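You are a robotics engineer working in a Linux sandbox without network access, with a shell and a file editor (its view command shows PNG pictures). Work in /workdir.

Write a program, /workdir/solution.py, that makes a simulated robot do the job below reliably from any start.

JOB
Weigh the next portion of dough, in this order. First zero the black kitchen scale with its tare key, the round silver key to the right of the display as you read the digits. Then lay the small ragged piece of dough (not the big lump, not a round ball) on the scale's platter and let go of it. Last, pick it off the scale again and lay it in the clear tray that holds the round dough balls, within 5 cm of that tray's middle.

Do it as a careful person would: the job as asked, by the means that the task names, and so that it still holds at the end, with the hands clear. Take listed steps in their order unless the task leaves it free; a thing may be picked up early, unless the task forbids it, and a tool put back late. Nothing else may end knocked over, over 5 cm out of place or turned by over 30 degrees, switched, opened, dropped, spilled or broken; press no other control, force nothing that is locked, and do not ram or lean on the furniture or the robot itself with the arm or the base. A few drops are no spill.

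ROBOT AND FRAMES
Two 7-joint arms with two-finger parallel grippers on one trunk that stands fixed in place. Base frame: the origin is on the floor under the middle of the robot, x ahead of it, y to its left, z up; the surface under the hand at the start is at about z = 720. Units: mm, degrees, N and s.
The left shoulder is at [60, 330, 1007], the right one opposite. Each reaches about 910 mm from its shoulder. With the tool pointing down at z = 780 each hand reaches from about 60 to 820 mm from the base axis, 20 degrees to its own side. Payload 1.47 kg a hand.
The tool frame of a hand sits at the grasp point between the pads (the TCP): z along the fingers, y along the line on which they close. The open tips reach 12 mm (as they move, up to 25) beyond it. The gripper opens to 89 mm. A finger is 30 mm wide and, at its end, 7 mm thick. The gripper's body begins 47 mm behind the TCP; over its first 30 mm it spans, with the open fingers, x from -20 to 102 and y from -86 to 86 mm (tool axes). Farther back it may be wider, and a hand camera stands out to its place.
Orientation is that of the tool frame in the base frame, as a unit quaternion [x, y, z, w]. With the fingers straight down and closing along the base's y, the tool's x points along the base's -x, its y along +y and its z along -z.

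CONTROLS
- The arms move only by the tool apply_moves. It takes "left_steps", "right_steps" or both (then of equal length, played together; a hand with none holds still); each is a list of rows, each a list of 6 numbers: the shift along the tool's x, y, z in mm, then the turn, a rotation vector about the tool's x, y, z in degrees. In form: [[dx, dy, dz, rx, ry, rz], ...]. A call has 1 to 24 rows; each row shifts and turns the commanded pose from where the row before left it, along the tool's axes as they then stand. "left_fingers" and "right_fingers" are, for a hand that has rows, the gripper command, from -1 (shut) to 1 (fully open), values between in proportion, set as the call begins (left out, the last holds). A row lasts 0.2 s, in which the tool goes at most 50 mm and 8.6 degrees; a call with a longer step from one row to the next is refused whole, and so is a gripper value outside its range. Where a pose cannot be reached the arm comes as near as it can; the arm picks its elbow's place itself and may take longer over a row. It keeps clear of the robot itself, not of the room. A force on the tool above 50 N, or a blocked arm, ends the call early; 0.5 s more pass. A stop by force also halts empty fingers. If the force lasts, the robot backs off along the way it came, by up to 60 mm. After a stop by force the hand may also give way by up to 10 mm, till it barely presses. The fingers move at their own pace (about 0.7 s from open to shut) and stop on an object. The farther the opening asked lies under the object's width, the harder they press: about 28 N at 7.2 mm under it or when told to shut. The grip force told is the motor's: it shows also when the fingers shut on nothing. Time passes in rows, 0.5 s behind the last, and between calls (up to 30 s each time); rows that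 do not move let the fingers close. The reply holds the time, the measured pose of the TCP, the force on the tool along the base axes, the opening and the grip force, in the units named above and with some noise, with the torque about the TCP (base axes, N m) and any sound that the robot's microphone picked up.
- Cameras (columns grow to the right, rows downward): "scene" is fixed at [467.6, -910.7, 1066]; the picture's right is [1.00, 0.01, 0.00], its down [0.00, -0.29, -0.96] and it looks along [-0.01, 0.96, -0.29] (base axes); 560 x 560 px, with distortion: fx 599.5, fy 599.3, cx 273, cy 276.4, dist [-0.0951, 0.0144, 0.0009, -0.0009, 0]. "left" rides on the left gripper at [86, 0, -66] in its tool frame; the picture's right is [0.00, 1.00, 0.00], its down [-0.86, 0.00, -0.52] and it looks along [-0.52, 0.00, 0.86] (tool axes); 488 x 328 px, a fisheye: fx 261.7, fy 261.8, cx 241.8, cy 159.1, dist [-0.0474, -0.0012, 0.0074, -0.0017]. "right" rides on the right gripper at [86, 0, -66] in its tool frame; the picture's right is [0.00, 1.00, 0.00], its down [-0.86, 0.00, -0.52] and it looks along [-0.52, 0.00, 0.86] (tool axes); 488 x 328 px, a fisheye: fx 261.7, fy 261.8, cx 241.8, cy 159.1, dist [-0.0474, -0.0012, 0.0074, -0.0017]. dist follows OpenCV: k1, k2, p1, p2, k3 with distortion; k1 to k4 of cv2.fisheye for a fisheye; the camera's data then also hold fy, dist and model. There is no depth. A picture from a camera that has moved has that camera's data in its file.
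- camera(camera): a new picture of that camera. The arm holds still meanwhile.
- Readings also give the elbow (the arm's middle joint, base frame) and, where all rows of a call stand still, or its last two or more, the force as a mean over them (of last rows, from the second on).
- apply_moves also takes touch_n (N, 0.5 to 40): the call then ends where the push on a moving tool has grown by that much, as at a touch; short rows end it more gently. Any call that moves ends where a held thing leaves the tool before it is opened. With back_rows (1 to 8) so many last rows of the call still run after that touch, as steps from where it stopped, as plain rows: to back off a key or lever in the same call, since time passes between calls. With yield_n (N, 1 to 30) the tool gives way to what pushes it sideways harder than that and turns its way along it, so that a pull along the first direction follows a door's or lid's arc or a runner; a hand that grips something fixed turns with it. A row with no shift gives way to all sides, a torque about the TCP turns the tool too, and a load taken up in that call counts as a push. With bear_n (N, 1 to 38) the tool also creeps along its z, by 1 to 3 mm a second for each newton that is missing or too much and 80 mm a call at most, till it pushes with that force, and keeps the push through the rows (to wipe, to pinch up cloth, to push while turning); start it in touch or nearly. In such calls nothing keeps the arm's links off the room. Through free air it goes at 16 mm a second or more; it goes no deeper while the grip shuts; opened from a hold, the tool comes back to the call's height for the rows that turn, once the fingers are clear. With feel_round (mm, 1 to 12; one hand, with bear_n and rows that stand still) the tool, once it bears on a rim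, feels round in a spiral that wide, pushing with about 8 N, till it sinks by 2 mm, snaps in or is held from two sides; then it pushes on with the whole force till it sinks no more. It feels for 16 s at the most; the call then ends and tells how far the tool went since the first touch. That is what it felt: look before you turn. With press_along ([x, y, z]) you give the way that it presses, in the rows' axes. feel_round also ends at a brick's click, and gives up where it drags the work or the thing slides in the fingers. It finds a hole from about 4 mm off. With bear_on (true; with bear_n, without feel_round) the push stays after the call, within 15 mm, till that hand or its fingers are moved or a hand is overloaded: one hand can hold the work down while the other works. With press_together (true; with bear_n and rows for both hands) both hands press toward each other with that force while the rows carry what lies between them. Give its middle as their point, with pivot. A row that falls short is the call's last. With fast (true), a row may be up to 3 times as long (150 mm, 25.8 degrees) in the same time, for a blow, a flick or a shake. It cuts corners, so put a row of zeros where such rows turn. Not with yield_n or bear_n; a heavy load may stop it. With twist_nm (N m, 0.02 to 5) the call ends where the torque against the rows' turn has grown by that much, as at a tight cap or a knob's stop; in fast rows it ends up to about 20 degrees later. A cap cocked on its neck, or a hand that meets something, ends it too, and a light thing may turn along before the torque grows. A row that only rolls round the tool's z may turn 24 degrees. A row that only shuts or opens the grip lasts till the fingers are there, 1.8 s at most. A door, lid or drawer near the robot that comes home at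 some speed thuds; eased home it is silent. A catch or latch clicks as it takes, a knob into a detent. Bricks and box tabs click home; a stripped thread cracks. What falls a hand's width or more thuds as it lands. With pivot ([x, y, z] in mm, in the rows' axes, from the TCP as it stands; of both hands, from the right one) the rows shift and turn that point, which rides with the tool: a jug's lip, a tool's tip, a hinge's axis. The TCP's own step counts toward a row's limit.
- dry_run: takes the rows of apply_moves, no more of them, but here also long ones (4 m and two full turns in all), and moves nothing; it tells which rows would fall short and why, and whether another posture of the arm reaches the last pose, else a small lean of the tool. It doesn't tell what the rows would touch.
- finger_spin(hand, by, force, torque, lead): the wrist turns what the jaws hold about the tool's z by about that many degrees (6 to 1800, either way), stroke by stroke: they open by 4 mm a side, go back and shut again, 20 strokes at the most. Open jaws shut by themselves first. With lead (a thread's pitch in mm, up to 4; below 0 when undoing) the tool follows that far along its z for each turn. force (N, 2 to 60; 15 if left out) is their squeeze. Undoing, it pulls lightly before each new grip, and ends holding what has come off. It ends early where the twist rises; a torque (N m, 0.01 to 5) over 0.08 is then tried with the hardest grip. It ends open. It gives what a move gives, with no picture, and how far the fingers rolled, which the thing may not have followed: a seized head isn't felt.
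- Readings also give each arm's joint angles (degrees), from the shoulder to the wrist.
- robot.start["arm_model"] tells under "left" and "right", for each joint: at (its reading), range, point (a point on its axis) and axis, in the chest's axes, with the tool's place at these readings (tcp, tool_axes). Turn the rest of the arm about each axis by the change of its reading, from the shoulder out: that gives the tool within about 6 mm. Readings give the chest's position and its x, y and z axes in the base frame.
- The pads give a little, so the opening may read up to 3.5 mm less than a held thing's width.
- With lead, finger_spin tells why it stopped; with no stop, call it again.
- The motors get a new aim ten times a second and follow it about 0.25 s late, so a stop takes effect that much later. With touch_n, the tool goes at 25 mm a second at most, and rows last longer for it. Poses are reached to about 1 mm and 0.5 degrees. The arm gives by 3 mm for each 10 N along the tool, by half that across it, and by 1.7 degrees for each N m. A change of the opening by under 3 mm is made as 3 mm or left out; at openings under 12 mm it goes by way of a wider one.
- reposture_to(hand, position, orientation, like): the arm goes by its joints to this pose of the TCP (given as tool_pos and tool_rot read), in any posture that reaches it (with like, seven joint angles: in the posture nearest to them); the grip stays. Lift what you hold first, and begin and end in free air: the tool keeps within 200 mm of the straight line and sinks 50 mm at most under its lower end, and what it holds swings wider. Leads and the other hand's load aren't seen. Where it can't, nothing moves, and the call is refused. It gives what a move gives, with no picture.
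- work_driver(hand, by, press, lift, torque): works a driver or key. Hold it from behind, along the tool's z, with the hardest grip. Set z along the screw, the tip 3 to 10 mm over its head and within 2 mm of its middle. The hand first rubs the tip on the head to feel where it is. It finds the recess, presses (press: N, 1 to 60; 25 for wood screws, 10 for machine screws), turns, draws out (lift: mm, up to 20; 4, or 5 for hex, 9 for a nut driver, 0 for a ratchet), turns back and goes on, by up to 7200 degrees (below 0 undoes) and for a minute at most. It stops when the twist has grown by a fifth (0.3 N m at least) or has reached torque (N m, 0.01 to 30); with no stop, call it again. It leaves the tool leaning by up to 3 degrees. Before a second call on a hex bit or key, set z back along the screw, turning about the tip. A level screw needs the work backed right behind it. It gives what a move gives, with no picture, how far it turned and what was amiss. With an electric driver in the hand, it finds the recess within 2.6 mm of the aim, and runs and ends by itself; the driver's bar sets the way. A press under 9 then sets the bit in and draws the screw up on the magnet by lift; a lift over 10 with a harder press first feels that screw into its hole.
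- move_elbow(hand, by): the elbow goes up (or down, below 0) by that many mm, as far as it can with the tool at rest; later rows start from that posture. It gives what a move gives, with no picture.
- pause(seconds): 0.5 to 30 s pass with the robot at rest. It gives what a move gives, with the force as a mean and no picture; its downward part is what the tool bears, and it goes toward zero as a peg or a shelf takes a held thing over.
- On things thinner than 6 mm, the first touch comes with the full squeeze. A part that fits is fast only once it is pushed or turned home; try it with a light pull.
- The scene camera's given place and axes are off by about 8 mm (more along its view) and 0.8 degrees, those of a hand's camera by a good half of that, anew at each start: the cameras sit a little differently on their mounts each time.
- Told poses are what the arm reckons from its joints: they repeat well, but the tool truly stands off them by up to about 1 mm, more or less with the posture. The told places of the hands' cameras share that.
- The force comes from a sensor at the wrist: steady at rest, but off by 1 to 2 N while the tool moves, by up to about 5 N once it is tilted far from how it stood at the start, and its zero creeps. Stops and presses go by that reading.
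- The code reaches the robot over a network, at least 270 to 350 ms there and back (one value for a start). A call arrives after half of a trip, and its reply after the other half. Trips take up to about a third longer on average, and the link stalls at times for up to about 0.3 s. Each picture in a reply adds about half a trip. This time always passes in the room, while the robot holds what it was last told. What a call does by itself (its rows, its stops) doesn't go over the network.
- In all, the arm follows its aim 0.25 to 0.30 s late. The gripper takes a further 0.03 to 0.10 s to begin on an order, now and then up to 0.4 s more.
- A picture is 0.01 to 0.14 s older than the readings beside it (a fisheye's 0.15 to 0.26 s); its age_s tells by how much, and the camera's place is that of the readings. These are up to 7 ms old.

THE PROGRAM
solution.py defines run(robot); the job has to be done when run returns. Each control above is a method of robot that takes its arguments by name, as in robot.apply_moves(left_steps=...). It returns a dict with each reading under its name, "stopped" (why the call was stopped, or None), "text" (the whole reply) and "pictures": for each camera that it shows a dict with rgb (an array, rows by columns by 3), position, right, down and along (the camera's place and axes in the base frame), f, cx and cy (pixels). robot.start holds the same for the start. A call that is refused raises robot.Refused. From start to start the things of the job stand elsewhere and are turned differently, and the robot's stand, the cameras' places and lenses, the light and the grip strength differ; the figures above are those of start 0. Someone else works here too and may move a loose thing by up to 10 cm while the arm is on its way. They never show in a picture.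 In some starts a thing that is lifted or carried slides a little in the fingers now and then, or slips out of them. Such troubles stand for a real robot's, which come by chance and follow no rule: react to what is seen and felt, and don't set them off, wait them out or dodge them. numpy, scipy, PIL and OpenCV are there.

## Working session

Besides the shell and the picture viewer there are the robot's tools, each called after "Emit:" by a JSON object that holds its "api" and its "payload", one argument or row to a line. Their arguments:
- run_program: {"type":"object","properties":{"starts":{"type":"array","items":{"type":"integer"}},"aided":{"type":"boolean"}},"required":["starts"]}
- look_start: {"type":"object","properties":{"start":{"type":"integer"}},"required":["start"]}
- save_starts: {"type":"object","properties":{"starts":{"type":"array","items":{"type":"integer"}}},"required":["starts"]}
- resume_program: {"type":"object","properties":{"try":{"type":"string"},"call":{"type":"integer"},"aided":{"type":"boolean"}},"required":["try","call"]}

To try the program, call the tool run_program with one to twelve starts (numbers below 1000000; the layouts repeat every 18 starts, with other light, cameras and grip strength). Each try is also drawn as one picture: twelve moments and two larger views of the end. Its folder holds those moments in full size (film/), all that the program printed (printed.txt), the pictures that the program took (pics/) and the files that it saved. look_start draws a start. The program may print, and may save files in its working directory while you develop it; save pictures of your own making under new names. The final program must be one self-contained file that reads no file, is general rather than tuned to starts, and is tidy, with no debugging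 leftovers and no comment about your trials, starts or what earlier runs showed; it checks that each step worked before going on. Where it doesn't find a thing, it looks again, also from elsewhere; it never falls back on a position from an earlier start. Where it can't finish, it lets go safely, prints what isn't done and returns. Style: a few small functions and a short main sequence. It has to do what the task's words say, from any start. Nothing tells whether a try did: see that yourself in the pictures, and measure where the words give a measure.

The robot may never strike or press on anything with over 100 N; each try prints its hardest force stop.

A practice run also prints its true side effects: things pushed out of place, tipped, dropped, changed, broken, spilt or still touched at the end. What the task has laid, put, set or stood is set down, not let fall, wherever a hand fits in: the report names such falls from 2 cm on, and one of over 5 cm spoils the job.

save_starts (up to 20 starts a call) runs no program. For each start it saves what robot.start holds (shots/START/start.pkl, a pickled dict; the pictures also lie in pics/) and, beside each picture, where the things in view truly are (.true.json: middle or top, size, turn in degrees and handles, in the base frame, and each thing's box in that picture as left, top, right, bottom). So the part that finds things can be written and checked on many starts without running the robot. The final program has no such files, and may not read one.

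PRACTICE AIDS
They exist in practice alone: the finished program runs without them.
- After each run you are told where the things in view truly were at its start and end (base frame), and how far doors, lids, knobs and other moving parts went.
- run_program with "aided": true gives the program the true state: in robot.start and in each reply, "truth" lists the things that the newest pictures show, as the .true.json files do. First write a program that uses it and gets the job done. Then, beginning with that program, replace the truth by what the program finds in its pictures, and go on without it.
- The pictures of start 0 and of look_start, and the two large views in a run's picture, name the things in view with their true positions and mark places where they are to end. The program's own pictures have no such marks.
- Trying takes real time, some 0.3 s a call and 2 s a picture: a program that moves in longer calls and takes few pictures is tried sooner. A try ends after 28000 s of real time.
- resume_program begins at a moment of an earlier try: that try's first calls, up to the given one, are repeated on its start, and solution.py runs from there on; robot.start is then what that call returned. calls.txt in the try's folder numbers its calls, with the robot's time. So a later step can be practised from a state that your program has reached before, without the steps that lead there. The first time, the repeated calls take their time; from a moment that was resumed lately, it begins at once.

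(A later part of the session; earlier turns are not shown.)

Emit:
{"api": "run_program", "payload": {
  "starts": [558000,581239,604478,627717,650956,674195,697434,720673,743912]
}}

```text
start 558000: the program ran to its end; ended at 108 s after 60 calls; force stops 0; side effects: none; picture: runs/037_start558000/film.png
truly, at the start (base frame, mm): tare key middle [377.0, 103.0, 741.0], slid to -0.0 (shut 0.0, open 2.0); torn dough piece middle [449.0, 322.0, 727.0]; scale platter top [480.0, 150.0, 748.0], turned -90.0 degrees; free part of the ball tray top [520.0, -226.0, 723.0], turned 79.0 degrees; ball tray middle [554.0, -233.0, 728.0], turned 79.0 degrees; dough ball middle [694.0, -138.0, 735.0]; dough ball middle [689.0, -168.0, 735.0]; dough ball middle [685.0, -197.0, 735.0]; dough ball middle [680.0, -227.0, 735.0]; dough ball middle [675.0, -256.0, 735.0]; dough ball middle [728.0, -146.0, 735.0]; dough ball middle [723.0, -176.0, 735.0]; dough ball middle [717.0, -206.0, 734.0]; dough ball middle [711.0, -234.0, 734.0]; dough ball middle [670.0, -286.0, 735.0]; dough ball middle [706.0, -264.0, 735.0]
truly, at the end (base frame, mm): tare key middle [378.0, 103.0, 741.0], slid to -0.0 (shut 0.0, open 2.0); torn dough piece middle [557.0, -233.0, 733.0]; scale platter top [481.0, 150.0, 748.0], turned -90.0 degrees; free part of the ball tray top [520.0, -226.0, 723.0], turned 79.0 degrees; ball tray middle [554.0, -233.0, 728.0], turned 79.0 degrees; power key middle [378.0, 197.0, 741.0], slid to -0.0 (shut 0.0, open 2.0); dough ball middle [680.0, -227.0, 735.0]; dough ball middle [685.0, -197.0, 735.0]; dough ball middle [675.0, -256.0, 735.0]; dough ball middle [689.0, -168.0, 735.0]; dough ball middle [670.0, -286.0, 735.0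]; dough ball middle [694.0, -138.0, 735.0]; dough ball middle [664.0, -315.0, 735.0]; dough ball middle [658.0, -345.0, 735.0]; kitchen scale middle [451.0, 150.0, 734.0], turned -90.0 degrees; dough ball middle [711.0, -234.0, 734.0]
truly, parts that move: tare key slides from 0 (shut) to 2 (open) mm: -0 at the start, -0 to 1.5 on the way, -0 at the end; power key slides from 0 (shut) to 2 (open) mm: -0 at the start, -0 to -0 on the way, -0 at the end
Done: the scale was tared, and the piece was weighed and lies in the tray.

start 581239: the program ran to its end; ended at 112 s after 65 calls; force stops 0; side effects: none; picture: runs/037_start581239/film.png
truly, at the start (base frame, mm): tare key middle [377.0, 53.0, 741.0], slid to -0.0 (shut 0.0, open 2.0); torn dough piece middle [449.0, 272.0, 727.0]; scale platter top [481.0, 100.0, 748.0], turned -90.0 degrees; free part of the ball tray top [758.0, -199.0, 723.0], turned 8.0 degrees; kitchen scale middle [451.0, 100.0, 734.0], turned -90.0 degrees; dough lump middle [746.0, 355.0, 746.0]; dough tray middle [753.0, 324.0, 728.0], turned 88.0 degrees; dough ball middle [661.0, -373.0, 735.0]; ball tray middle [762.0, -234.0, 728.0], turned 8.0 degrees; power key middle [377.0, 147.0, 741.0], slid to -0.0 (shut 0.0, open 2.0); dough ball middle [690.0, -369.0, 735.0]; dough ball middle [663.0, -403.0, 735.0]; dough ball middle [720.0, -365.0, 735.0]; dough ball middle [693.0, -399.0, 735.0]; dough ball middle [749.0, -361.0, 735.0]; dough ball middle [723.0, -396.0, 735.0]
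truly, at the end (base frame, mm): tare key middle [377.0, 53.0, 741.0], slid to -0.0 (shut 0.0, open 2.0); torn dough piece middle [760.0, -240.0, 733.0]; scale platter top [481.0, 100.0, 748.0], turned -90.0 degrees; free part of the ball tray top [758.0, -199.0, 723.0], turned 8.0 degrees; ball tray middle [762.0, -234.0, 728.0], turned 8.0 degrees; dough ball middle [661.0, -373.0, 735.0]; dough ball middle [690.0, -369.0, 735.0]; dough ball middle [720.0, -365.0, 735.0]; dough ball middle [749.0, -361.0, 735.0]; dough ball middle [663.0, -403.0, 735.0]; dough ball middle [693.0, -399.0, 735.0]; dough ball middle [779.0, -356.0, 735.0]; dough ball middle [723.0, -396.0, 735.0]; dough ball middle [752.0, -392.0, 735.0]; dough ball middle [808.0, -352.0, 735.0]; dough ball middle [782.0, -387.0, 735.0]
truly, parts that move: tare key slides from 0 (shut) to 2 (open) mm: -0 at the start, -0 to 1.5 on the way, -0 at the end; power key slides from 0 (shut) to 2 (open) mm: -0 at the start, -0 to -0 on the way, -0 at the end
Done: the scale was tared, and the piece was weighed and lies in the tray.

start 604478: the program ran to its end; ended at 107 s after 63 calls; force stops 0; side effects: none; picture: runs/037_start604478/film.png
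truly, at the start (base frame, mm): tare key middle [377.0, 53.0, 741.0], slid to -0.0 (shut 0.0, open 2.0); torn dough piece middle [449.0, 272.0, 727.0]; scale platter top [480.0, 100.0, 748.0], turned -90.0 degrees; free part of the ball tray top [747.0, -41.0, 723.0], turned -3.0 degrees; kitchen scale middle [450.0, 100.0, 734.0], turned -90.0 degrees; power key middle [377.0, 147.0, 741.0], slid to -0.0 (shut 0.0, open 2.0); dough ball middle [620.0, -194.0, 735.0]; dough ball middle [617.0, -224.0, 735.0]; dough ball middle [650.0, -195.0, 735.0]; dough ball middle [648.0, -226.0, 735.0]; dough ball middle [680.0, -197.0, 735.0]; dough ball middle [677.0, -228.0, 735.0]; dough ball middle [710.0, -198.0, 735.0]; ball tray middle [745.0, -76.0, 728.0], turned -3.0 degrees; dough ball middle [707.0, -229.0, 735.0]; dough ball middle [740.0, -199.0, 735.0]
truly, at the end (base frame, mm): tare key middle [377.0, 53.0, 741.0], slid to -0.0 (shut 0.0, open 2.0); torn dough piece middle [747.0, -74.0, 733.0]; scale platter top [481.0, 100.0, 748.0], turned -90.0 degrees; free part of the ball tray top [747.0, -41.0, 723.0], turned -3.0 degrees; dough ball middle [620.0, -194.0, 735.0]; dough ball middle [650.0, -195.0, 735.0]; dough ball middle [680.0, -197.0, 735.0]; ball tray middle [745.0, -76.0, 728.0], turned -3.0 degrees; dough ball middle [617.0, -224.0, 735.0]; dough ball middle [648.0, -226.0, 735.0]; dough ball middle [710.0, -198.0, 735.0]; dough ball middle [677.0, -228.0, 735.0]; dough ball middle [740.0, -199.0, 735.0]; dough ball middle [707.0, -229.0, 735.0]; dough ball middle [737.0, -230.0, 735.0]; dough ball middle [769.0, -200.0, 735.0]
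truly, parts that move: tare key slides from 0 (shut) to 2 (open) mm: -0 at the start, -0 to 1.5 on the way, -0 at the end; power key slides from 0 (shut) to 2 (open) mm: -0 at the start, -0 to -0 on the way, -0 at the end
Done: the scale was tared, and the piece was weighed and lies in the tray.

start 627717: the program ran to its end; ended at 115 s after 65 calls; force stops 0; side effects: none; picture: runs/037_start627717/film.png
truly, at the start (base frame, mm): tare key middle [377.0, 53.0, 741.0], slid to -0.0 (shut 0.0, open 2.0); torn dough piece middle [449.0, 272.0, 727.0]; scale platter top [480.0, 100.0, 748.0], turned -90.0 degrees; free part of the ball tray top [641.0, -256.0, 723.0], turned 75.0 degrees; ball tray middle [675.0, -265.0, 728.0], turned 75.0 degrees; dough ball middle [801.0, -267.0, 735.0]; dough ball middle [795.0, -295.0, 735.0]; dough ball middle [808.0, -237.0, 735.0]; dough ball middle [814.0, -208.0, 735.0]; dough ball middle [788.0, -325.0, 735.0]; dough ball middle [820.0, -178.0, 735.0]; power key middle [377.0, 147.0, 741.0], slid to -0.0 (shut 0.0, open 2.0); dough ball middle [780.0, -353.0, 735.0]; dough ball middle [772.0, -383.0, 735.0]; dough ball middle [831.0, -275.0, 734.0]; dough ball middle [824.0, -305.0, 735.0]
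truly, at the end (base frame, mm): tare key middle [377.0, 53.0, 741.0], slid to -0.0 (shut 0.0, open 2.0); torn dough piece middle [676.0, -272.0, 733.0]; scale platter top [481.0, 100.0, 748.0], turned -90.0 degrees; free part of the ball tray top [641.0, -256.0, 723.0], turned 75.0 degrees; ball tray middle [675.0, -265.0, 728.0], turned 75.0 degrees; dough ball middle [801.0, -267.0, 735.0]; dough ball middle [795.0, -295.0, 735.0]; dough ball middle [808.0, -237.0, 735.0]; dough ball middle [788.0, -325.0, 735.0]; dough ball middle [814.0, -208.0, 735.0]; dough ball middle [780.0, -353.0, 735.0]; dough ball middle [820.0, -178.0, 735.0]; dough ball middle [772.0, -383.0, 735.0]; power key middle [377.0, 147.0, 741.0], slid to -0.0 (shut 0.0, open 2.0); dough ball middle [831.0, -275.0, 734.0]; dough ball middle [824.0, -305.0, 735.0]
truly, parts that move: tare key slides from 0 (shut) to 2 (open) mm: -0 at the start, -0 to 1.5 on the way, -0 at the end; power key slides from 0 (shut) to 2 (open) mm: -0 at the start, -0 to -0 on the way, -0 at the end
Done: the scale was tared, and the piece was weighed and lies in the tray.

start 650956: the program ran to its end; ended at 114 s after 62 calls; force stops 0; side effects: none; picture: runs/037_start650956/film.png
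truly, at the start (base frame, mm): tare key middle [377.0, 53.0, 741.0], slid to -0.0 (shut 0.0, open 2.0); torn dough piece middle [449.0, 272.0, 727.0]; scale platter top [480.0, 100.0, 748.0], turned -90.0 degrees; free part of the ball tray top [697.0, -312.0, 723.0], turned 128.0 degrees; ball tray middle [725.0, -291.0, 728.0], turned 128.0 degrees; dough ball middle [764.0, -146.0, 735.0]; dough ball middle [745.0, -123.0, 735.0]; dough ball middle [784.0, -168.0, 735.0]; dough ball middle [804.0, -192.0, 735.0]; power key middle [377.0, 147.0, 741.0], slid to -0.0 (shut 0.0, open 2.0); dough ball middle [822.0, -215.0, 735.0]; kitchen scale middle [450.0, 100.0, 734.0], turned -90.0 degrees; dough ball middle [792.0, -126.0, 735.0]; dough ball middle [773.0, -103.0, 735.0]; dough ball middle [811.0, -150.0, 734.0]; dough ball middle [841.0, -238.0, 735.0]
truly, at the end (base frame, mm): tare key middle [377.0, 53.0, 741.0], slid to -0.0 (shut 0.0, open 2.0); torn dough piece middle [725.0, -296.0, 733.0]; scale platter top [481.0, 100.0, 748.0], turned -90.0 degrees; free part of the ball tray top [697.0, -312.0, 723.0], turned 128.0 degrees; ball tray middle [725.0, -291.0, 728.0], turned 128.0 degrees; dough ball middle [745.0, -123.0, 735.0]; dough ball middle [764.0, -146.0, 735.0]; dough ball middle [784.0, -168.0, 735.0]; dough ball middle [804.0, -192.0, 735.0]; dough ball middle [773.0, -103.0, 735.0]; dough ball middle [792.0, -126.0, 735.0]; dough ball middle [822.0, -215.0, 735.0]; dough ball middle [811.0, -150.0, 734.0]; dough ball middle [829.0, -173.0, 734.0]; dough ball middle [841.0, -238.0, 735.0]; dough ball middle [848.0, -197.0, 735.0]
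truly, parts that move: tare key slides from 0 (shut) to 2 (open) mm: -0 at the start, -0 to 1.5 on the way, -0 at the end; power key slides from 0 (shut) to 2 (open) mm: -0 at the start, -0 to -0 on the way, -0 at the end
Done: the scale was tared, and the piece was weighed and lies in the tray.

start 674195: the program ran to its end; ended at 106 s after 65 calls; force stops 0; side effects: none; picture: runs/037_start674195/film.png
truly, at the start (base frame, mm): tare key middle [427.0, 103.0, 741.0], slid to -0.0 (shut 0.0, open 2.0); torn dough piece middle [499.0, 322.0, 727.0]; scale platter top [530.0, 150.0, 748.0], turned -90.0 degrees; free part of the ball tray top [739.0, -235.0, 723.0], turned 78.0 degrees; power key middle [427.0, 197.0, 741.0], slid to -0.0 (shut 0.0, open 2.0); kitchen scale middle [500.0, 150.0, 734.0], turned -90.0 degrees; ball tray middle [773.0, -243.0, 728.0], turned 78.0 degrees; dough ball middle [909.0, -179.0, 735.0]; dough ball middle [905.0, -209.0, 735.0]; dough ball middle [913.0, -149.0, 735.0]; dough ball middle [899.0, -238.0, 735.0]; dough ball middle [894.0, -267.0, 735.0]; dough ball middle [888.0, -297.0, 735.0]
truly, at the end (base frame, mm): tare key middle [427.0, 103.0, 741.0], slid to -0.0 (shut 0.0, open 2.0); torn dough piece middle [778.0, -245.0, 733.0]; scale platter top [530.0, 150.0, 748.0], turned -90.0 degrees; free part of the ball tray top [739.0, -235.0, 723.0], turned 78.0 degrees; ball tray middle [773.0, -243.0, 728.0], turned 78.0 degrees; power key middle [427.0, 197.0, 741.0], slid to -0.0 (shut 0.0, open 2.0); dough ball middle [899.0, -238.0, 735.0]; dough ball middle [894.0, -267.0, 735.0]; dough ball middle [905.0, -209.0, 735.0]; dough ball middle [888.0, -297.0, 735.0]; dough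 ball middle [909.0, -179.0, 735.0]; dough ball middle [883.0, -326.0, 735.0]; dough ball middle [913.0, -149.0, 735.0]; dough ball middle [876.0, -355.0, 735.0]; dough ball middle [930.0, -245.0, 734.0]; dough ball middle [924.0, -275.0, 735.0]
truly, parts that move: tare key slides from 0 (shut) to 2 (open) mm: -0 at the start, -0 to 1.5 on the way, -0 at the end; power key slides from 0 (shut) to 2 (open) mm: -0 at the start, -0 to -0 on the way, -0 at the end
Done: the scale was tared, and the piece was weighed and lies in the tray.

start 697434: the program ran to its end; ended at 109 s after 61 calls; force stops 0; side effects: none; picture: runs/037_start697434/film.png
truly, at the start (base frame, mm): tare key middle [377.0, 103.0, 741.0], slid to -0.0 (shut 0.0, open 2.0); torn dough piece middle [449.0, 322.0, 727.0]; scale platter top [480.0, 150.0, 748.0], turned -90.0 degrees; free part of the ball tray top [602.0, -150.0, 723.0], turned -87.0 degrees; dough ball middle [438.0, -70.0, 735.0]; dough ball middle [437.0, -40.0, 735.0]; dough ball middle [440.0, -100.0, 735.0]; dough ball middle [442.0, -129.0, 735.0]; dough ball middle [408.0, -71.0, 735.0]; dough ball middle [406.0, -40.0, 735.0]; dough ball middle [409.0, -100.0, 735.0]; dough ball middle [444.0, -160.0, 735.0]; dough ball middle [411.0, -130.0, 735.0]; ball tray middle [567.0, -152.0, 728.0], turned -87.0 degrees; dough ball middle [413.0, -160.0, 735.0]; dough ball middle [446.0, -189.0, 735.0]
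truly, at the end (base frame, mm): tare key middle [377.0, 103.0, 741.0], slid to -0.0 (shut 0.0, open 2.0); torn dough piece middle [570.0, -151.0, 733.0]; scale platter top [481.0, 150.0, 748.0], turned -90.0 degrees; free part of the ball tray top [602.0, -150.0, 723.0], turned -87.0 degrees; dough ball middle [440.0, -100.0, 735.0]; dough ball middle [442.0, -129.0, 735.0]; dough ball middle [411.0, -130.0, 735.0]; dough ball middle [409.0, -100.0, 735.0]; dough ball middle [444.0, -160.0, 735.0]; dough ball middle [438.0, -70.0, 735.0]; dough ball middle [413.0, -160.0, 735.0]; dough ball middle [408.0, -71.0, 735.0]; dough ball middle [446.0, -189.0, 735.0]; dough ball middle [437.0, -40.0, 735.0]; dough ball middle [415.0, -190.0, 734.0]; dough ball middle [406.0, -40.0, 735.0]
truly, parts that move: tare key slides from 0 (shut) to 2 (open) mm: -0 at the start, -0 to 1.5 on the way, -0 at the end; power key slides from 0 (shut) to 2 (open) mm: -0 at the start, -0 to -0 on the way, -0 at the end
Done: the scale was tared, and the piece was weighed and lies in the tray.

start 720673: the program ran to its end; ended at 110 s after 62 calls; force stops 0; side effects: none; picture: runs/037_start720673/film.png
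truly, at the start (base frame, mm): tare key middle [377.0, 53.0, 741.0], slid to -0.0 (shut 0.0, open 2.0); torn dough piece middle [449.0, 272.0, 727.0]; scale platter top [480.0, 100.0, 748.0], turned -90.0 degrees; free part of the ball tray top [638.0, -216.0, 723.0], turned 73.0 degrees; ball tray middle [671.0, -227.0, 728.0], turned 73.0 degrees; power key middle [377.0, 147.0, 741.0], slid to -0.0 (shut 0.0, open 2.0); dough ball middle [797.0, -234.0, 735.0]; dough ball middle [805.0, -204.0, 735.0]; dough ball middle [812.0, -175.0, 735.0]; dough ball middle [789.0, -262.0, 735.0]; dough ball middle [819.0, -146.0, 735.0]; dough ball middle [781.0, -291.0, 735.0]; dough ball middle [773.0, -319.0, 735.0]; kitchen scale middle [450.0, 100.0, 734.0], turned -90.0 degrees; dough ball middle [827.0, -243.0, 734.0]; dough ball middle [836.0, -216.0, 734.0]
truly, at the end (base frame, mm): tare key middle [377.0, 53.0, 741.0], slid to -0.0 (shut 0.0, open 2.0); torn dough piece middle [668.0, -229.0, 732.0]; scale platter top [480.0, 100.0, 748.0], turned -90.0 degrees; free part of the ball tray top [638.0, -216.0, 723.0], turned 73.0 degrees; ball tray middle [671.0, -227.0, 728.0], turned 73.0 degrees; dough ball middle [789.0, -262.0, 735.0]; dough ball middle [797.0, -234.0, 735.0]; dough ball middle [781.0, -291.0, 735.0]; dough ball middle [805.0, -204.0, 735.0]; dough ball middle [773.0, -319.0, 735.0]; dough ball middle [812.0, -175.0, 735.0]; dough ball middle [764.0, -348.0, 735.0]; power key middle [377.0, 147.0, 741.0], slid to -0.0 (shut 0.0, open 2.0); dough ball middle [819.0, -146.0, 735.0]; dough ball middle [755.0, -377.0, 735.0]; dough ball middle [819.0, -272.0, 735.0]
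truly, parts that move: tare key slides from 0 (shut) to 2 (open) mm: -0 at the start, -0 to 1.5 on the way, -0 at the end; power key slides from 0 (shut) to 2 (open) mm: -0 at the start, -0 to -0 on the way, -0 at the end
Done: the scale was tared, and the piece was weighed and lies in the tray.

start 743912: the program ran to its end; ended at 108 s after 63 calls; force stops 0; side effects: none; picture: runs/037_start743912/film.png
truly, at the start (base frame, mm): tare key middle [377.0, 53.0, 741.0], slid to -0.0 (shut 0.0, open 2.0); torn dough piece middle [449.0, 272.0, 727.0]; scale platter top [480.0, 100.0, 748.0], turned -90.0 degrees; free part of the ball tray top [640.0, -302.0, 723.0], turned -153.0 degrees; dough ball middle [449.0, -187.0, 735.0]; dough ball middle [476.0, -173.0, 735.0]; dough ball middle [502.0, -159.0, 734.0]; dough ball middle [490.0, -204.0, 735.0]; dough ball middle [463.0, -219.0, 735.0]; dough ball middle [529.0, -146.0, 734.0]; dough ball middle [516.0, -189.0, 735.0]; dough ball middle [542.0, -175.0, 735.0]; dough ball middle [555.0, -132.0, 735.0]; dough ball middle [568.0, -161.0, 735.0]; dough ball middle [582.0, -118.0, 735.0]; dough ball middle [595.0, -147.0, 735.0]
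truly, at the end (base frame, mm): tare key middle [378.0, 53.0, 741.0], slid to -0.0 (shut 0.0, open 2.0); torn dough piece middle [621.0, -275.0, 732.0]; scale platter top [481.0, 100.0, 748.0], turned -90.0 degrees; free part of the ball tray top [640.0, -302.0, 723.0], turned -153.0 degrees; dough ball middle [490.0, -204.0, 735.0]; dough ball middle [516.0, -189.0, 735.0]; dough ball middle [463.0, -219.0, 735.0]; dough ball middle [476.0, -173.0, 735.0]; dough ball middle [502.0, -159.0, 734.0]; dough ball middle [542.0, -175.0, 735.0]; dough ball middle [449.0, -187.0, 735.0]; dough ball middle [529.0, -146.0, 734.0]; dough ball middle [568.0, -161.0, 735.0]; dough ball middle [555.0, -132.0, 735.0]; dough ball middle [595.0, -147.0, 735.0]; dough ball middle [582.0, -118.0, 735.0]
truly, parts that move: tare key slides from 0 (shut) to 2 (open) mm: -0 at the start, -0 to 1.5 on the way, -0 at the end; power key slides from 0 (shut) to 2 (open) mm: -0 at the start, -0 to -0 on the way, -0 at the end
Done: the scale was tared, and the piece was weighed and lies in the tray.
```

Emit:
{"api": "run_program", "payload": {
  "starts": [767151,790390,813629,836868,860107,883346,906585,929824,953063]
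}}

```text
start 767151: the program ran to its end; ended at 115 s after 64 calls; force stops 0; side effects: none; picture: runs/038_start767151/film.png
truly, at the start (base frame, mm): tare key middle [427.0, 3.0, 741.0], slid to -0.0 (shut 0.0, open 2.0); torn dough piece middle [499.0, 222.0, 727.0]; scale platter top [531.0, 50.0, 748.0], turned -90.0 degrees; free part of the ball tray top [637.0, -378.0, 723.0], turned 98.0 degrees; ball tray middle [672.0, -373.0, 728.0], turned 98.0 degrees; power key middle [427.0, 97.0, 741.0], slid to -0.0 (shut 0.0, open 2.0); dough ball middle [778.0, -267.0, 735.0]; dough ball middle [784.0, -296.0, 735.0]; dough ball middle [789.0, -326.0, 735.0]; dough ball middle [772.0, -237.0, 735.0]; dough ball middle [794.0, -355.0, 735.0]; dough ball middle [799.0, -385.0, 735.0]; kitchen scale middle [501.0, 50.0, 734.0], turned -90.0 degrees; dough ball middle [803.0, -414.0, 735.0]; dough ball middle [816.0, -293.0, 734.0]; dough ball middle [812.0, -263.0, 735.0]
truly, at the end (base frame, mm): tare key middle [427.0, 3.0, 741.0], slid to -0.0 (shut 0.0, open 2.0); torn dough piece middle [672.0, -378.0, 732.0]; scale platter top [530.0, 50.0, 748.0], turned -90.0 degrees; free part of the ball tray top [637.0, -378.0, 723.0], turned 98.0 degrees; ball tray middle [672.0, -373.0, 728.0], turned 98.0 degrees; dough ball middle [778.0, -267.0, 735.0]; dough ball middle [772.0, -237.0, 735.0]; dough ball middle [784.0, -296.0, 735.0]; dough ball middle [789.0, -326.0, 735.0]; dough ball middle [794.0, -355.0, 735.0]; dough ball middle [799.0, -385.0, 735.0]; dough ball middle [812.0, -263.0, 735.0]; dough ball middle [807.0, -234.0, 735.0]; dough ball middle [816.0, -293.0, 734.0]; dough ball middle [820.0, -322.0, 734.0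]; dough ball middle [803.0, -414.0, 735.0]
truly, parts that move: tare key slides from 0 (shut) to 2 (open) mm: -0 at the start, -0 to 1.5 on the way, -0 at the end; power key slides from 0 (shut) to 2 (open) mm: -0 at the start, -0 to -0 on the way, -0 at the end
Done: the scale was tared, and the piece was weighed and lies in the tray.

start 790390: the program ran to its end; ended at 110 s after 65 calls; force stops 0; side effects: none; picture: runs/038_start790390/film.png
truly, at the start (base frame, mm): tare key middle [377.0, 53.0, 741.0], slid to -0.0 (shut 0.0, open 2.0); torn dough piece middle [449.0, 272.0, 727.0]; scale platter top [481.0, 100.0, 748.0], turned -90.0 degrees; free part of the ball tray top [604.0, -306.0, 723.0], turned 71.0 degrees; power key middle [377.0, 147.0, 741.0], slid to -0.0 (shut 0.0, open 2.0); kitchen scale middle [451.0, 100.0, 734.0], turned -90.0 degrees; dough lump middle [746.0, 355.0, 746.0]; ball tray middle [637.0, -317.0, 728.0], turned 71.0 degrees; dough tray middle [753.0, 324.0, 728.0], turned 88.0 degrees; dough ball middle [787.0, -240.0, 735.0]; dough ball middle [779.0, -269.0, 735.0]
truly, at the end (base frame, mm): tare key middle [377.0, 53.0, 741.0], slid to -0.0 (shut 0.0, open 2.0); torn dough piece middle [636.0, -319.0, 733.0]; scale platter top [481.0, 100.0, 748.0], turned -90.0 degrees; free part of the ball tray top [604.0, -306.0, 723.0], turned 71.0 degrees; ball tray middle [637.0, -317.0, 728.0], turned 71.0 degrees; dough ball middle [763.0, -327.0, 735.0]; dough ball middle [754.0, -355.0, 735.0]; dough ball middle [772.0, -298.0, 735.0]; dough ball middle [779.0, -269.0, 735.0]; dough ball middle [745.0, -384.0, 735.0]; dough ball middle [787.0, -240.0, 735.0]; dough ball middle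 [736.0, -412.0, 735.0]; power key middle [377.0, 147.0, 741.0], slid to -0.0 (shut 0.0, open 2.0); dough ball middle [726.0, -441.0, 735.0]; dough ball middle [792.0, -338.0, 734.0]; dough ball middle [783.0, -367.0, 735.0]
truly, parts that move: tare key slides from 0 (shut) to 2 (open) mm: -0 at the start, -0 to 1.5 on the way, -0 at the end; power key slides from 0 (shut) to 2 (open) mm: -0 at the start, -0 to -0 on the way, -0 at the end
Done: the scale was tared, and the piece was weighed and lies in the tray.

start 813629: the program ran to its end; ended at 104 s after 60 calls; force stops 0; side effects: none; picture: runs/038_start813629/film.png
truly, at the start (base frame, mm): tare key middle [377.0, 103.0, 741.0], slid to -0.0 (shut 0.0, open 2.0); torn dough piece middle [449.0, 322.0, 727.0]; scale platter top [480.0, 150.0, 748.0], turned -90.0 degrees; free part of the ball tray top [736.0, -263.0, 723.0], turned -174.0 degrees; dough ball middle [600.0, -87.0, 735.0]; dough ball middle [601.0, -122.0, 735.0]; dough ball middle [629.0, -83.0, 735.0]; dough ball middle [632.0, -118.0, 735.0]; power key middle [377.0, 197.0, 741.0], slid to -0.0 (shut 0.0, open 2.0); dough ball middle [661.0, -113.0, 735.0]; dough ball middle [660.0, -80.0, 734.0]; kitchen scale middle [450.0, 150.0, 734.0], turned -90.0 degrees; dough ball middle [691.0, -109.0, 735.0]; dough ball middle [689.0, -78.0, 734.0]; dough ball middle [720.0, -105.0, 735.0]; dough ball middle [718.0, -74.0, 735.0]
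truly, at the end (base frame, mm): tare key middle [378.0, 103.0, 741.0], slid to -0.0 (shut 0.0, open 2.0); torn dough piece middle [736.0, -226.0, 733.0]; scale platter top [481.0, 150.0, 748.0], turned -90.0 degrees; free part of the ball tray top [736.0, -263.0, 723.0], turned -174.0 degrees; dough ball middle [601.0, -122.0, 735.0]; dough ball middle [632.0, -118.0, 735.0]; dough ball middle [661.0, -113.0, 735.0]; dough ball middle [600.0, -87.0, 735.0]; dough ball middle [629.0, -83.0, 735.0]; dough ball middle [691.0, -109.0, 735.0]; dough ball middle [660.0, -80.0, 734.0]; dough ball middle [689.0, -78.0, 734.0]; dough ball middle [720.0, -105.0, 735.0]; ball tray middle [733.0, -228.0, 728.0], turned -174.0 degrees; dough ball middle [718.0, -74.0, 735.0]; dough ball middle [750.0, -101.0, 735.0]
truly, parts that move: tare key slides from 0 (shut) to 2 (open) mm: -0 at the start, -0 to 1.5 on the way, -0 at the end; power key slides from 0 (shut) to 2 (open) mm: -0 at the start, -0 to -0 on the way, -0 at the end
Done: the scale was tared, and the piece was weighed and lies in the tray.

start 836868: the program ran to its end; ended at 113 s after 62 calls; force stops 0; side effects: none; picture: runs/038_start836868/film.png
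truly, at the start (base frame, mm): tare key middle [377.0, 53.0, 741.0], slid to -0.0 (shut 0.0, open 2.0); torn dough piece middle [449.0, 272.0, 727.0]; scale platter top [480.0, 100.0, 748.0], turned -90.0 degrees; free part of the ball tray top [671.0, -334.0, 723.0], turned 174.0 degrees; dough ball middle [596.0, -171.0, 735.0]; dough ball middle [626.0, -172.0, 735.0]; dough ball middle [566.0, -170.0, 735.0]; dough ball middle [600.0, -137.0, 735.0]; dough ball middle [631.0, -139.0, 734.0]; dough ball middle [656.0, -174.0, 735.0]; dough ball middle [571.0, -135.0, 735.0]; dough ball middle [660.0, -143.0, 734.0]; dough ball middle [685.0, -176.0, 735.0]; dough ball middle [690.0, -145.0, 735.0]; dough ball middle [715.0, -178.0, 735.0]; dough ball middle [720.0, -148.0, 735.0]
truly, at the end (base frame, mm): tare key middle [378.0, 53.0, 741.0], slid to -0.0 (shut 0.0, open 2.0); torn dough piece middle [672.0, -299.0, 733.0]; scale platter top [481.0, 100.0, 748.0], turned -90.0 degrees; free part of the ball tray top [671.0, -334.0, 723.0], turned 174.0 degrees; dough ball middle [566.0, -170.0, 735.0]; dough ball middle [596.0, -171.0, 735.0]; dough ball middle [626.0, -172.0, 735.0]; dough ball middle [571.0, -135.0, 735.0]; dough ball middle [600.0, -137.0, 735.0]; dough ball middle [656.0, -174.0, 735.0]; dough ball middle [631.0, -139.0, 734.0]; dough ball middle [660.0, -143.0, 734.0]; dough ball middle [685.0, -176.0, 735.0]; ball tray middle [674.0, -299.0, 728.0], turned 174.0 degrees; dough ball middle [690.0, -145.0, 735.0]; dough ball middle [715.0, -178.0, 735.0]
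truly, parts that move: tare key slides from 0 (shut) to 2 (open) mm: -0 at the start, -0 to 1.5 on the way, -0 at the end; power key slides from 0 (shut) to 2 (open) mm: -0 at the start, -0 to -0 on the way, -0 at the end
Done: the scale was tared, and the piece was weighed and lies in the tray.

start 860107: the program ran to its end; ended at 109 s after 63 calls; force stops 0; side effects: none; picture: runs/038_start860107/film.png
truly, at the start (base frame, mm): tare key middle [377.0, 53.0, 741.0], slid to -0.0 (shut 0.0, open 2.0); torn dough piece middle [449.0, 272.0, 727.0]; scale platter top [480.0, 100.0, 748.0], turned -90.0 degrees; free part of the ball tray top [652.0, -257.0, 723.0], turned 106.0 degrees; power key middle [377.0, 147.0, 741.0], slid to -0.0 (shut 0.0, open 2.0); kitchen scale middle [450.0, 100.0, 734.0], turned -90.0 degrees; dough lump middle [746.0, 355.0, 746.0]; ball tray middle [686.0, -248.0, 728.0], turned 106.0 degrees; dough tray middle [753.0, 324.0, 728.0], turned 88.0 degrees; dough ball middle [767.0, -100.0, 735.0]; dough ball middle [777.0, -129.0, 735.0]; dough ball middle [787.0, -157.0, 735.0]; dough ball middle [801.0, -92.0, 735.0]; dough ball middle [796.0, -185.0, 735.0]; dough ball middle [810.0, -120.0, 735.0]; dough ball middle [805.0, -213.0, 735.0]
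truly, at the end (base frame, mm): tare key middle [378.0, 53.0, 741.0], slid to -0.0 (shut 0.0, open 2.0); torn dough piece middle [683.0, -249.0, 734.0]; scale platter top [481.0, 100.0, 748.0], turned -90.0 degrees; free part of the ball tray top [652.0, -257.0, 723.0], turned 106.0 degrees; ball tray middle [686.0, -248.0, 728.0], turned 106.0 degrees; dough ball middle [777.0, -129.0, 735.0]; dough ball middle [767.0, -100.0, 735.0]; dough ball middle [787.0, -157.0, 735.0]; dough ball middle [796.0, -185.0, 735.0]; dough ball middle [805.0, -213.0, 735.0]; dough ball middle [813.0, -242.0, 735.0]; dough ball middle [810.0, -120.0, 735.0]; dough ball middle [819.0, -149.0, 734.0]; dough ball middle [801.0, -92.0, 735.0]; dough ball middle [826.0, -178.0, 734.0]; dough ball middle [822.0, -271.0, 735.0]
truly, parts that move: tare key slides from 0 (shut) to 2 (open) mm: -0 at the start, -0 to 1.5 on the way, -0 at the end; power key slides from 0 (shut) to 2 (open) mm: -0 at the start, -0 to -0 on the way, -0 at the end
Done: the scale was tared, and the piece was weighed and lies in the tray.

start 883346: the program ran to its end; ended at 105 s after 60 calls; force stops 0; side effects: none; picture: runs/038_start883346/film.png
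truly, at the start (base frame, mm): tare key middle [377.0, 103.0, 741.0], slid to -0.0 (shut 0.0, open 2.0); torn dough piece middle [449.0, 322.0, 727.0]; scale platter top [481.0, 150.0, 748.0], turned -90.0 degrees; free part of the ball tray top [686.0, -301.0, 723.0], turned 179.0 degrees; power key middle [377.0, 197.0, 741.0], slid to -0.0 (shut 0.0, open 2.0); kitchen scale middle [451.0, 150.0, 734.0], turned -90.0 degrees; dough ball middle [568.0, -147.0, 735.0]; dough ball middle [570.0, -111.0, 735.0]; dough ball middle [598.0, -145.0, 735.0]; dough ball middle [600.0, -111.0, 735.0]; dough ball middle [628.0, -144.0, 735.0]; dough ball middle [630.0, -111.0, 734.0]; dough ball middle [658.0, -143.0, 735.0]; dough ball middle [659.0, -112.0, 734.0]; dough ball middle [688.0, -142.0, 735.0]; dough ball middle [689.0, -111.0, 735.0]
truly, at the end (base frame, mm): tare key middle [377.0, 103.0, 741.0], slid to -0.0 (shut 0.0, open 2.0); torn dough piece middle [690.0, -265.0, 733.0]; scale platter top [481.0, 150.0, 748.0], turned -90.0 degrees; free part of the ball tray top [686.0, -301.0, 723.0], turned 179.0 degrees; dough ball middle [568.0, -147.0, 735.0]; dough ball middle [598.0, -145.0, 735.0]; dough ball middle [628.0, -144.0, 735.0]; dough ball middle [570.0, -111.0, 735.0]; dough ball middle [600.0, -111.0, 735.0]; dough ball middle [658.0, -143.0, 735.0]; dough ball middle [630.0, -111.0, 734.0]; dough ball middle [659.0, -112.0, 734.0]; dough ball middle [688.0, -142.0, 735.0]; ball tray middle [687.0, -266.0, 728.0], turned 179.0 degrees; dough ball middle [689.0, -111.0, 735.0]; dough ball middle [718.0, -142.0, 735.0]
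truly, parts that move: tare key slides from 0 (shut) to 2 (open) mm: -0 at the start, -0 to 1.5 on the way, -0 at the end; power key slides from 0 (shut) to 2 (open) mm: -0 at the start, -0 to -0 on the way, -0 at the end
Done: the scale was tared, and the piece was weighed and lies in the tray.

start 906585: the program ran to its end; ended at 113 s after 65 calls; force stops 0; side effects: none; picture: runs/038_start906585/film.png
truly, at the start (base frame, mm): tare key middle [427.0, 53.0, 741.0], slid to -0.0 (shut 0.0, open 2.0); torn dough piece middle [499.0, 272.0, 727.0]; scale platter top [530.0, 100.0, 748.0], turned -90.0 degrees; free part of the ball tray top [681.0, -261.0, 723.0], turned -33.0 degrees; dough ball middle [495.0, -330.0, 735.0]; dough ball middle [520.0, -346.0, 735.0]; dough ball middle [477.0, -354.0, 735.0]; dough ball middle [502.0, -371.0, 735.0]; dough ball middle [545.0, -363.0, 735.0]; power key middle [427.0, 147.0, 741.0], slid to -0.0 (shut 0.0, open 2.0); dough lump middle [796.0, 355.0, 746.0]; dough ball middle [527.0, -388.0, 735.0]; kitchen scale middle [500.0, 100.0, 734.0], turned -90.0 degrees; dough ball middle [570.0, -379.0, 735.0]; ball tray middle [662.0, -291.0, 728.0], turned -33.0 degrees; dough ball middle [552.0, -404.0, 735.0]
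truly, at the end (base frame, mm): tare key middle [428.0, 53.0, 741.0], slid to -0.0 (shut 0.0, open 2.0); torn dough piece middle [661.0, -296.0, 733.0]; scale platter top [531.0, 100.0, 748.0], turned -90.0 degrees; free part of the ball tray top [681.0, -261.0, 723.0], turned -33.0 degrees; dough ball middle [495.0, -330.0, 735.0]; dough ball middle [520.0, -346.0, 735.0]; dough ball middle [545.0, -363.0, 735.0]; dough ball middle [477.0, -354.0, 735.0]; dough ball middle [502.0, -371.0, 735.0]; dough ball middle [570.0, -379.0, 735.0]; dough ball middle [527.0, -388.0, 735.0]; ball tray middle [662.0, -291.0, 728.0], turned -33.0 degrees; dough ball middle [595.0, -395.0, 735.0]; dough ball middle [552.0, -404.0, 735.0]; dough ball middle [577.0, -420.0, 735.0]; dough ball middle [620.0, -410.0, 735.0]
truly, parts that move: tare key slides from 0 (shut) to 2 (open) mm: -0 at the start, -0 to 1.5 on the way, -0 at the end; power key slides from 0 (shut) to 2 (open) mm: -0 at the start, -0 to -0 on the way, -0 at the end
Done: the scale was tared, and the piece was weighed and lies in the tray.

start 929824: the program ran to its end; ended at 120 s after 65 calls; force stops 0; side effects: none; picture: runs/038_start929824/film.png
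truly, at the start (base frame, mm): tare key middle [377.0, -47.0, 741.0], slid to -0.0 (shut 0.0, open 2.0); torn dough piece middle [449.0, 172.0, 727.0]; scale platter top [480.0, 0.0, 748.0], turned -90.0 degrees; free part of the ball tray top [661.0, -276.0, 723.0], turned -95.0 degrees; power key middle [377.0, 47.0, 741.0], slid to -0.0 (shut 0.0, open 2.0); dough ball middle [472.0, -259.0, 735.0]; dough ball middle [470.0, -289.0, 734.0]; kitchen scale middle [451.0, 0.0, 734.0], turned -90.0 degrees; dough ball middle [474.0, -229.0, 735.0]; dough ball middle [467.0, -318.0, 734.0]; dough ball middle [503.0, -263.0, 735.0]; dough ball middle [477.0, -199.0, 735.0]; dough ball middle [505.0, -233.0, 735.0]; dough ball middle [501.0, -292.0, 735.0]; dough ball middle [507.0, -203.0, 735.0]; dough ball middle [500.0, -323.0, 735.0]
truly, at the end (base frame, mm): tare key middle [378.0, -47.0, 741.0], slid to -0.0 (shut 0.0, open 2.0); torn dough piece middle [630.0, -276.0, 734.0]; scale platter top [481.0, 0.0, 748.0], turned -90.0 degrees; free part of the ball tray top [661.0, -276.0, 723.0], turned -95.0 degrees; dough ball middle [507.0, -203.0, 735.0]; dough ball middle [505.0, -233.0, 735.0]; dough ball middle [477.0, -199.0, 735.0]; dough ball middle [474.0, -229.0, 735.0]; dough ball middle [510.0, -173.0, 735.0]; dough ball middle [503.0, -263.0, 735.0]; dough ball middle [480.0, -170.0, 735.0]; dough ball middle [472.0, -259.0, 735.0]; dough ball middle [513.0, -144.0, 735.0]; dough ball middle [501.0, -292.0, 735.0]; dough ball middle [483.0, -140.0, 735.0]; dough ball middle [470.0, -289.0, 734.0]
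truly, parts that move: tare key slides from 0 (shut) to 2 (open) mm: -0 at the start, -0 to 1.5 on the way, -0 at the end; power key slides from 0 (shut) to 2 (open) mm: -0 at the start, -0 to -0 on the way, -0 at the end
Done: the scale was tared, and the piece was weighed and lies in the tray.

start 953063: the program ran to its end; ended at 111 s after 63 calls; force stops 0; side effects: none; picture: runs/038_start953063/film.png
truly, at the start (base frame, mm): tare key middle [377.0, 103.0, 741.0], slid to -0.0 (shut 0.0, open 2.0); torn dough piece middle [449.0, 322.0, 727.0]; scale platter top [481.0, 150.0, 748.0], turned -90.0 degrees; free part of the ball tray top [798.0, -175.0, 723.0], turned -19.0 degrees; power key middle [377.0, 197.0, 741.0], slid to -0.0 (shut 0.0, open 2.0); kitchen scale middle [451.0, 150.0, 734.0], turned -90.0 degrees; dough ball middle [633.0, -286.0, 735.0]; dough ball middle [622.0, -314.0, 735.0]; dough ball middle [661.0, -296.0, 735.0]; dough ball middle [650.0, -324.0, 735.0]; dough ball middle [689.0, -306.0, 735.0]; dough ball middle [678.0, -334.0, 735.0]
truly, at the end (base frame, mm): tare key middle [378.0, 103.0, 741.0], slid to -0.0 (shut 0.0, open 2.0); torn dough piece middle [785.0, -215.0, 734.0]; scale platter top [481.0, 150.0, 748.0], turned -90.0 degrees; free part of the ball tray top [798.0, -175.0, 723.0], turned -19.0 degrees; dough ball middle [633.0, -286.0, 735.0]; dough ball middle [661.0, -296.0, 735.0]; dough ball middle [689.0, -306.0, 735.0]; dough ball middle [621.0, -314.0, 735.0]; dough ball middle [650.0, -324.0, 735.0]; dough ball middle [717.0, -315.0, 735.0]; ball tray middle [786.0, -208.0, 728.0], turned -19.0 degrees; dough ball middle [678.0, -334.0, 735.0]; dough ball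 middle [746.0, -325.0, 735.0]; dough ball middle [706.0, -344.0, 735.0]; dough ball middle [734.0, -354.0, 735.0]; dough ball middle [774.0, -334.0, 735.0]
truly, parts that move: tare key slides from 0 (shut) to 2 (open) mm: -0 at the start, -0 to 1.5 on the way, -0 at the end; power key slides from 0 (shut) to 2 (open) mm: -0 at the start, -0 to -0 on the way, -0 at the end
Done: the scale was tared, and the piece was weighed and lies in the tray.
```

```bash
cd /workdir && python3 - <<'E'
import glob,cv2,numpy as np
ims=[]
for r in sorted(glob.glob('runs/03[78]_*')):
    f=sorted(glob.glob(r+'/pics/*.png'))[-6]
    im=cv2.resize(cv2.imread(f),(325,218),interpolation=cv2.INTER_AREA)
    cv2.putText(im,r.split('start')[1],(230,210),0,.5,(0,255,255),1); ims.append(im)
cv2.imwrite('/tmp/m.png',np.vstack([np.hstack(ims[k:k+6]) for k in range(0,18,6)]))
E
cmp solution.py runs/038_start953063/solution.py && echo "solution.py is the tried version"
```

```text
solution.py is the tried version
```

View /tmp/m.png

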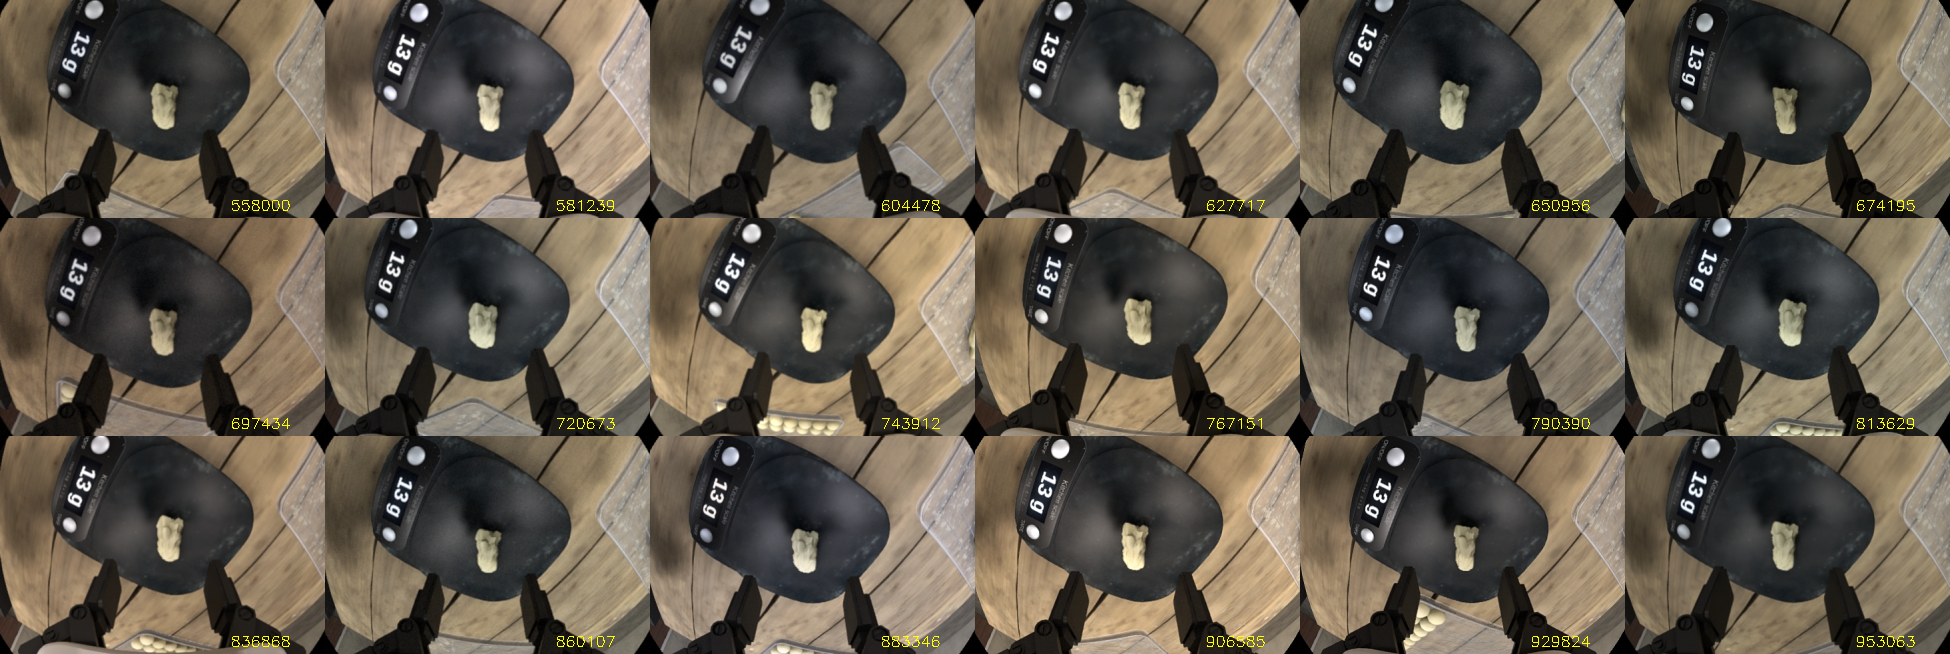

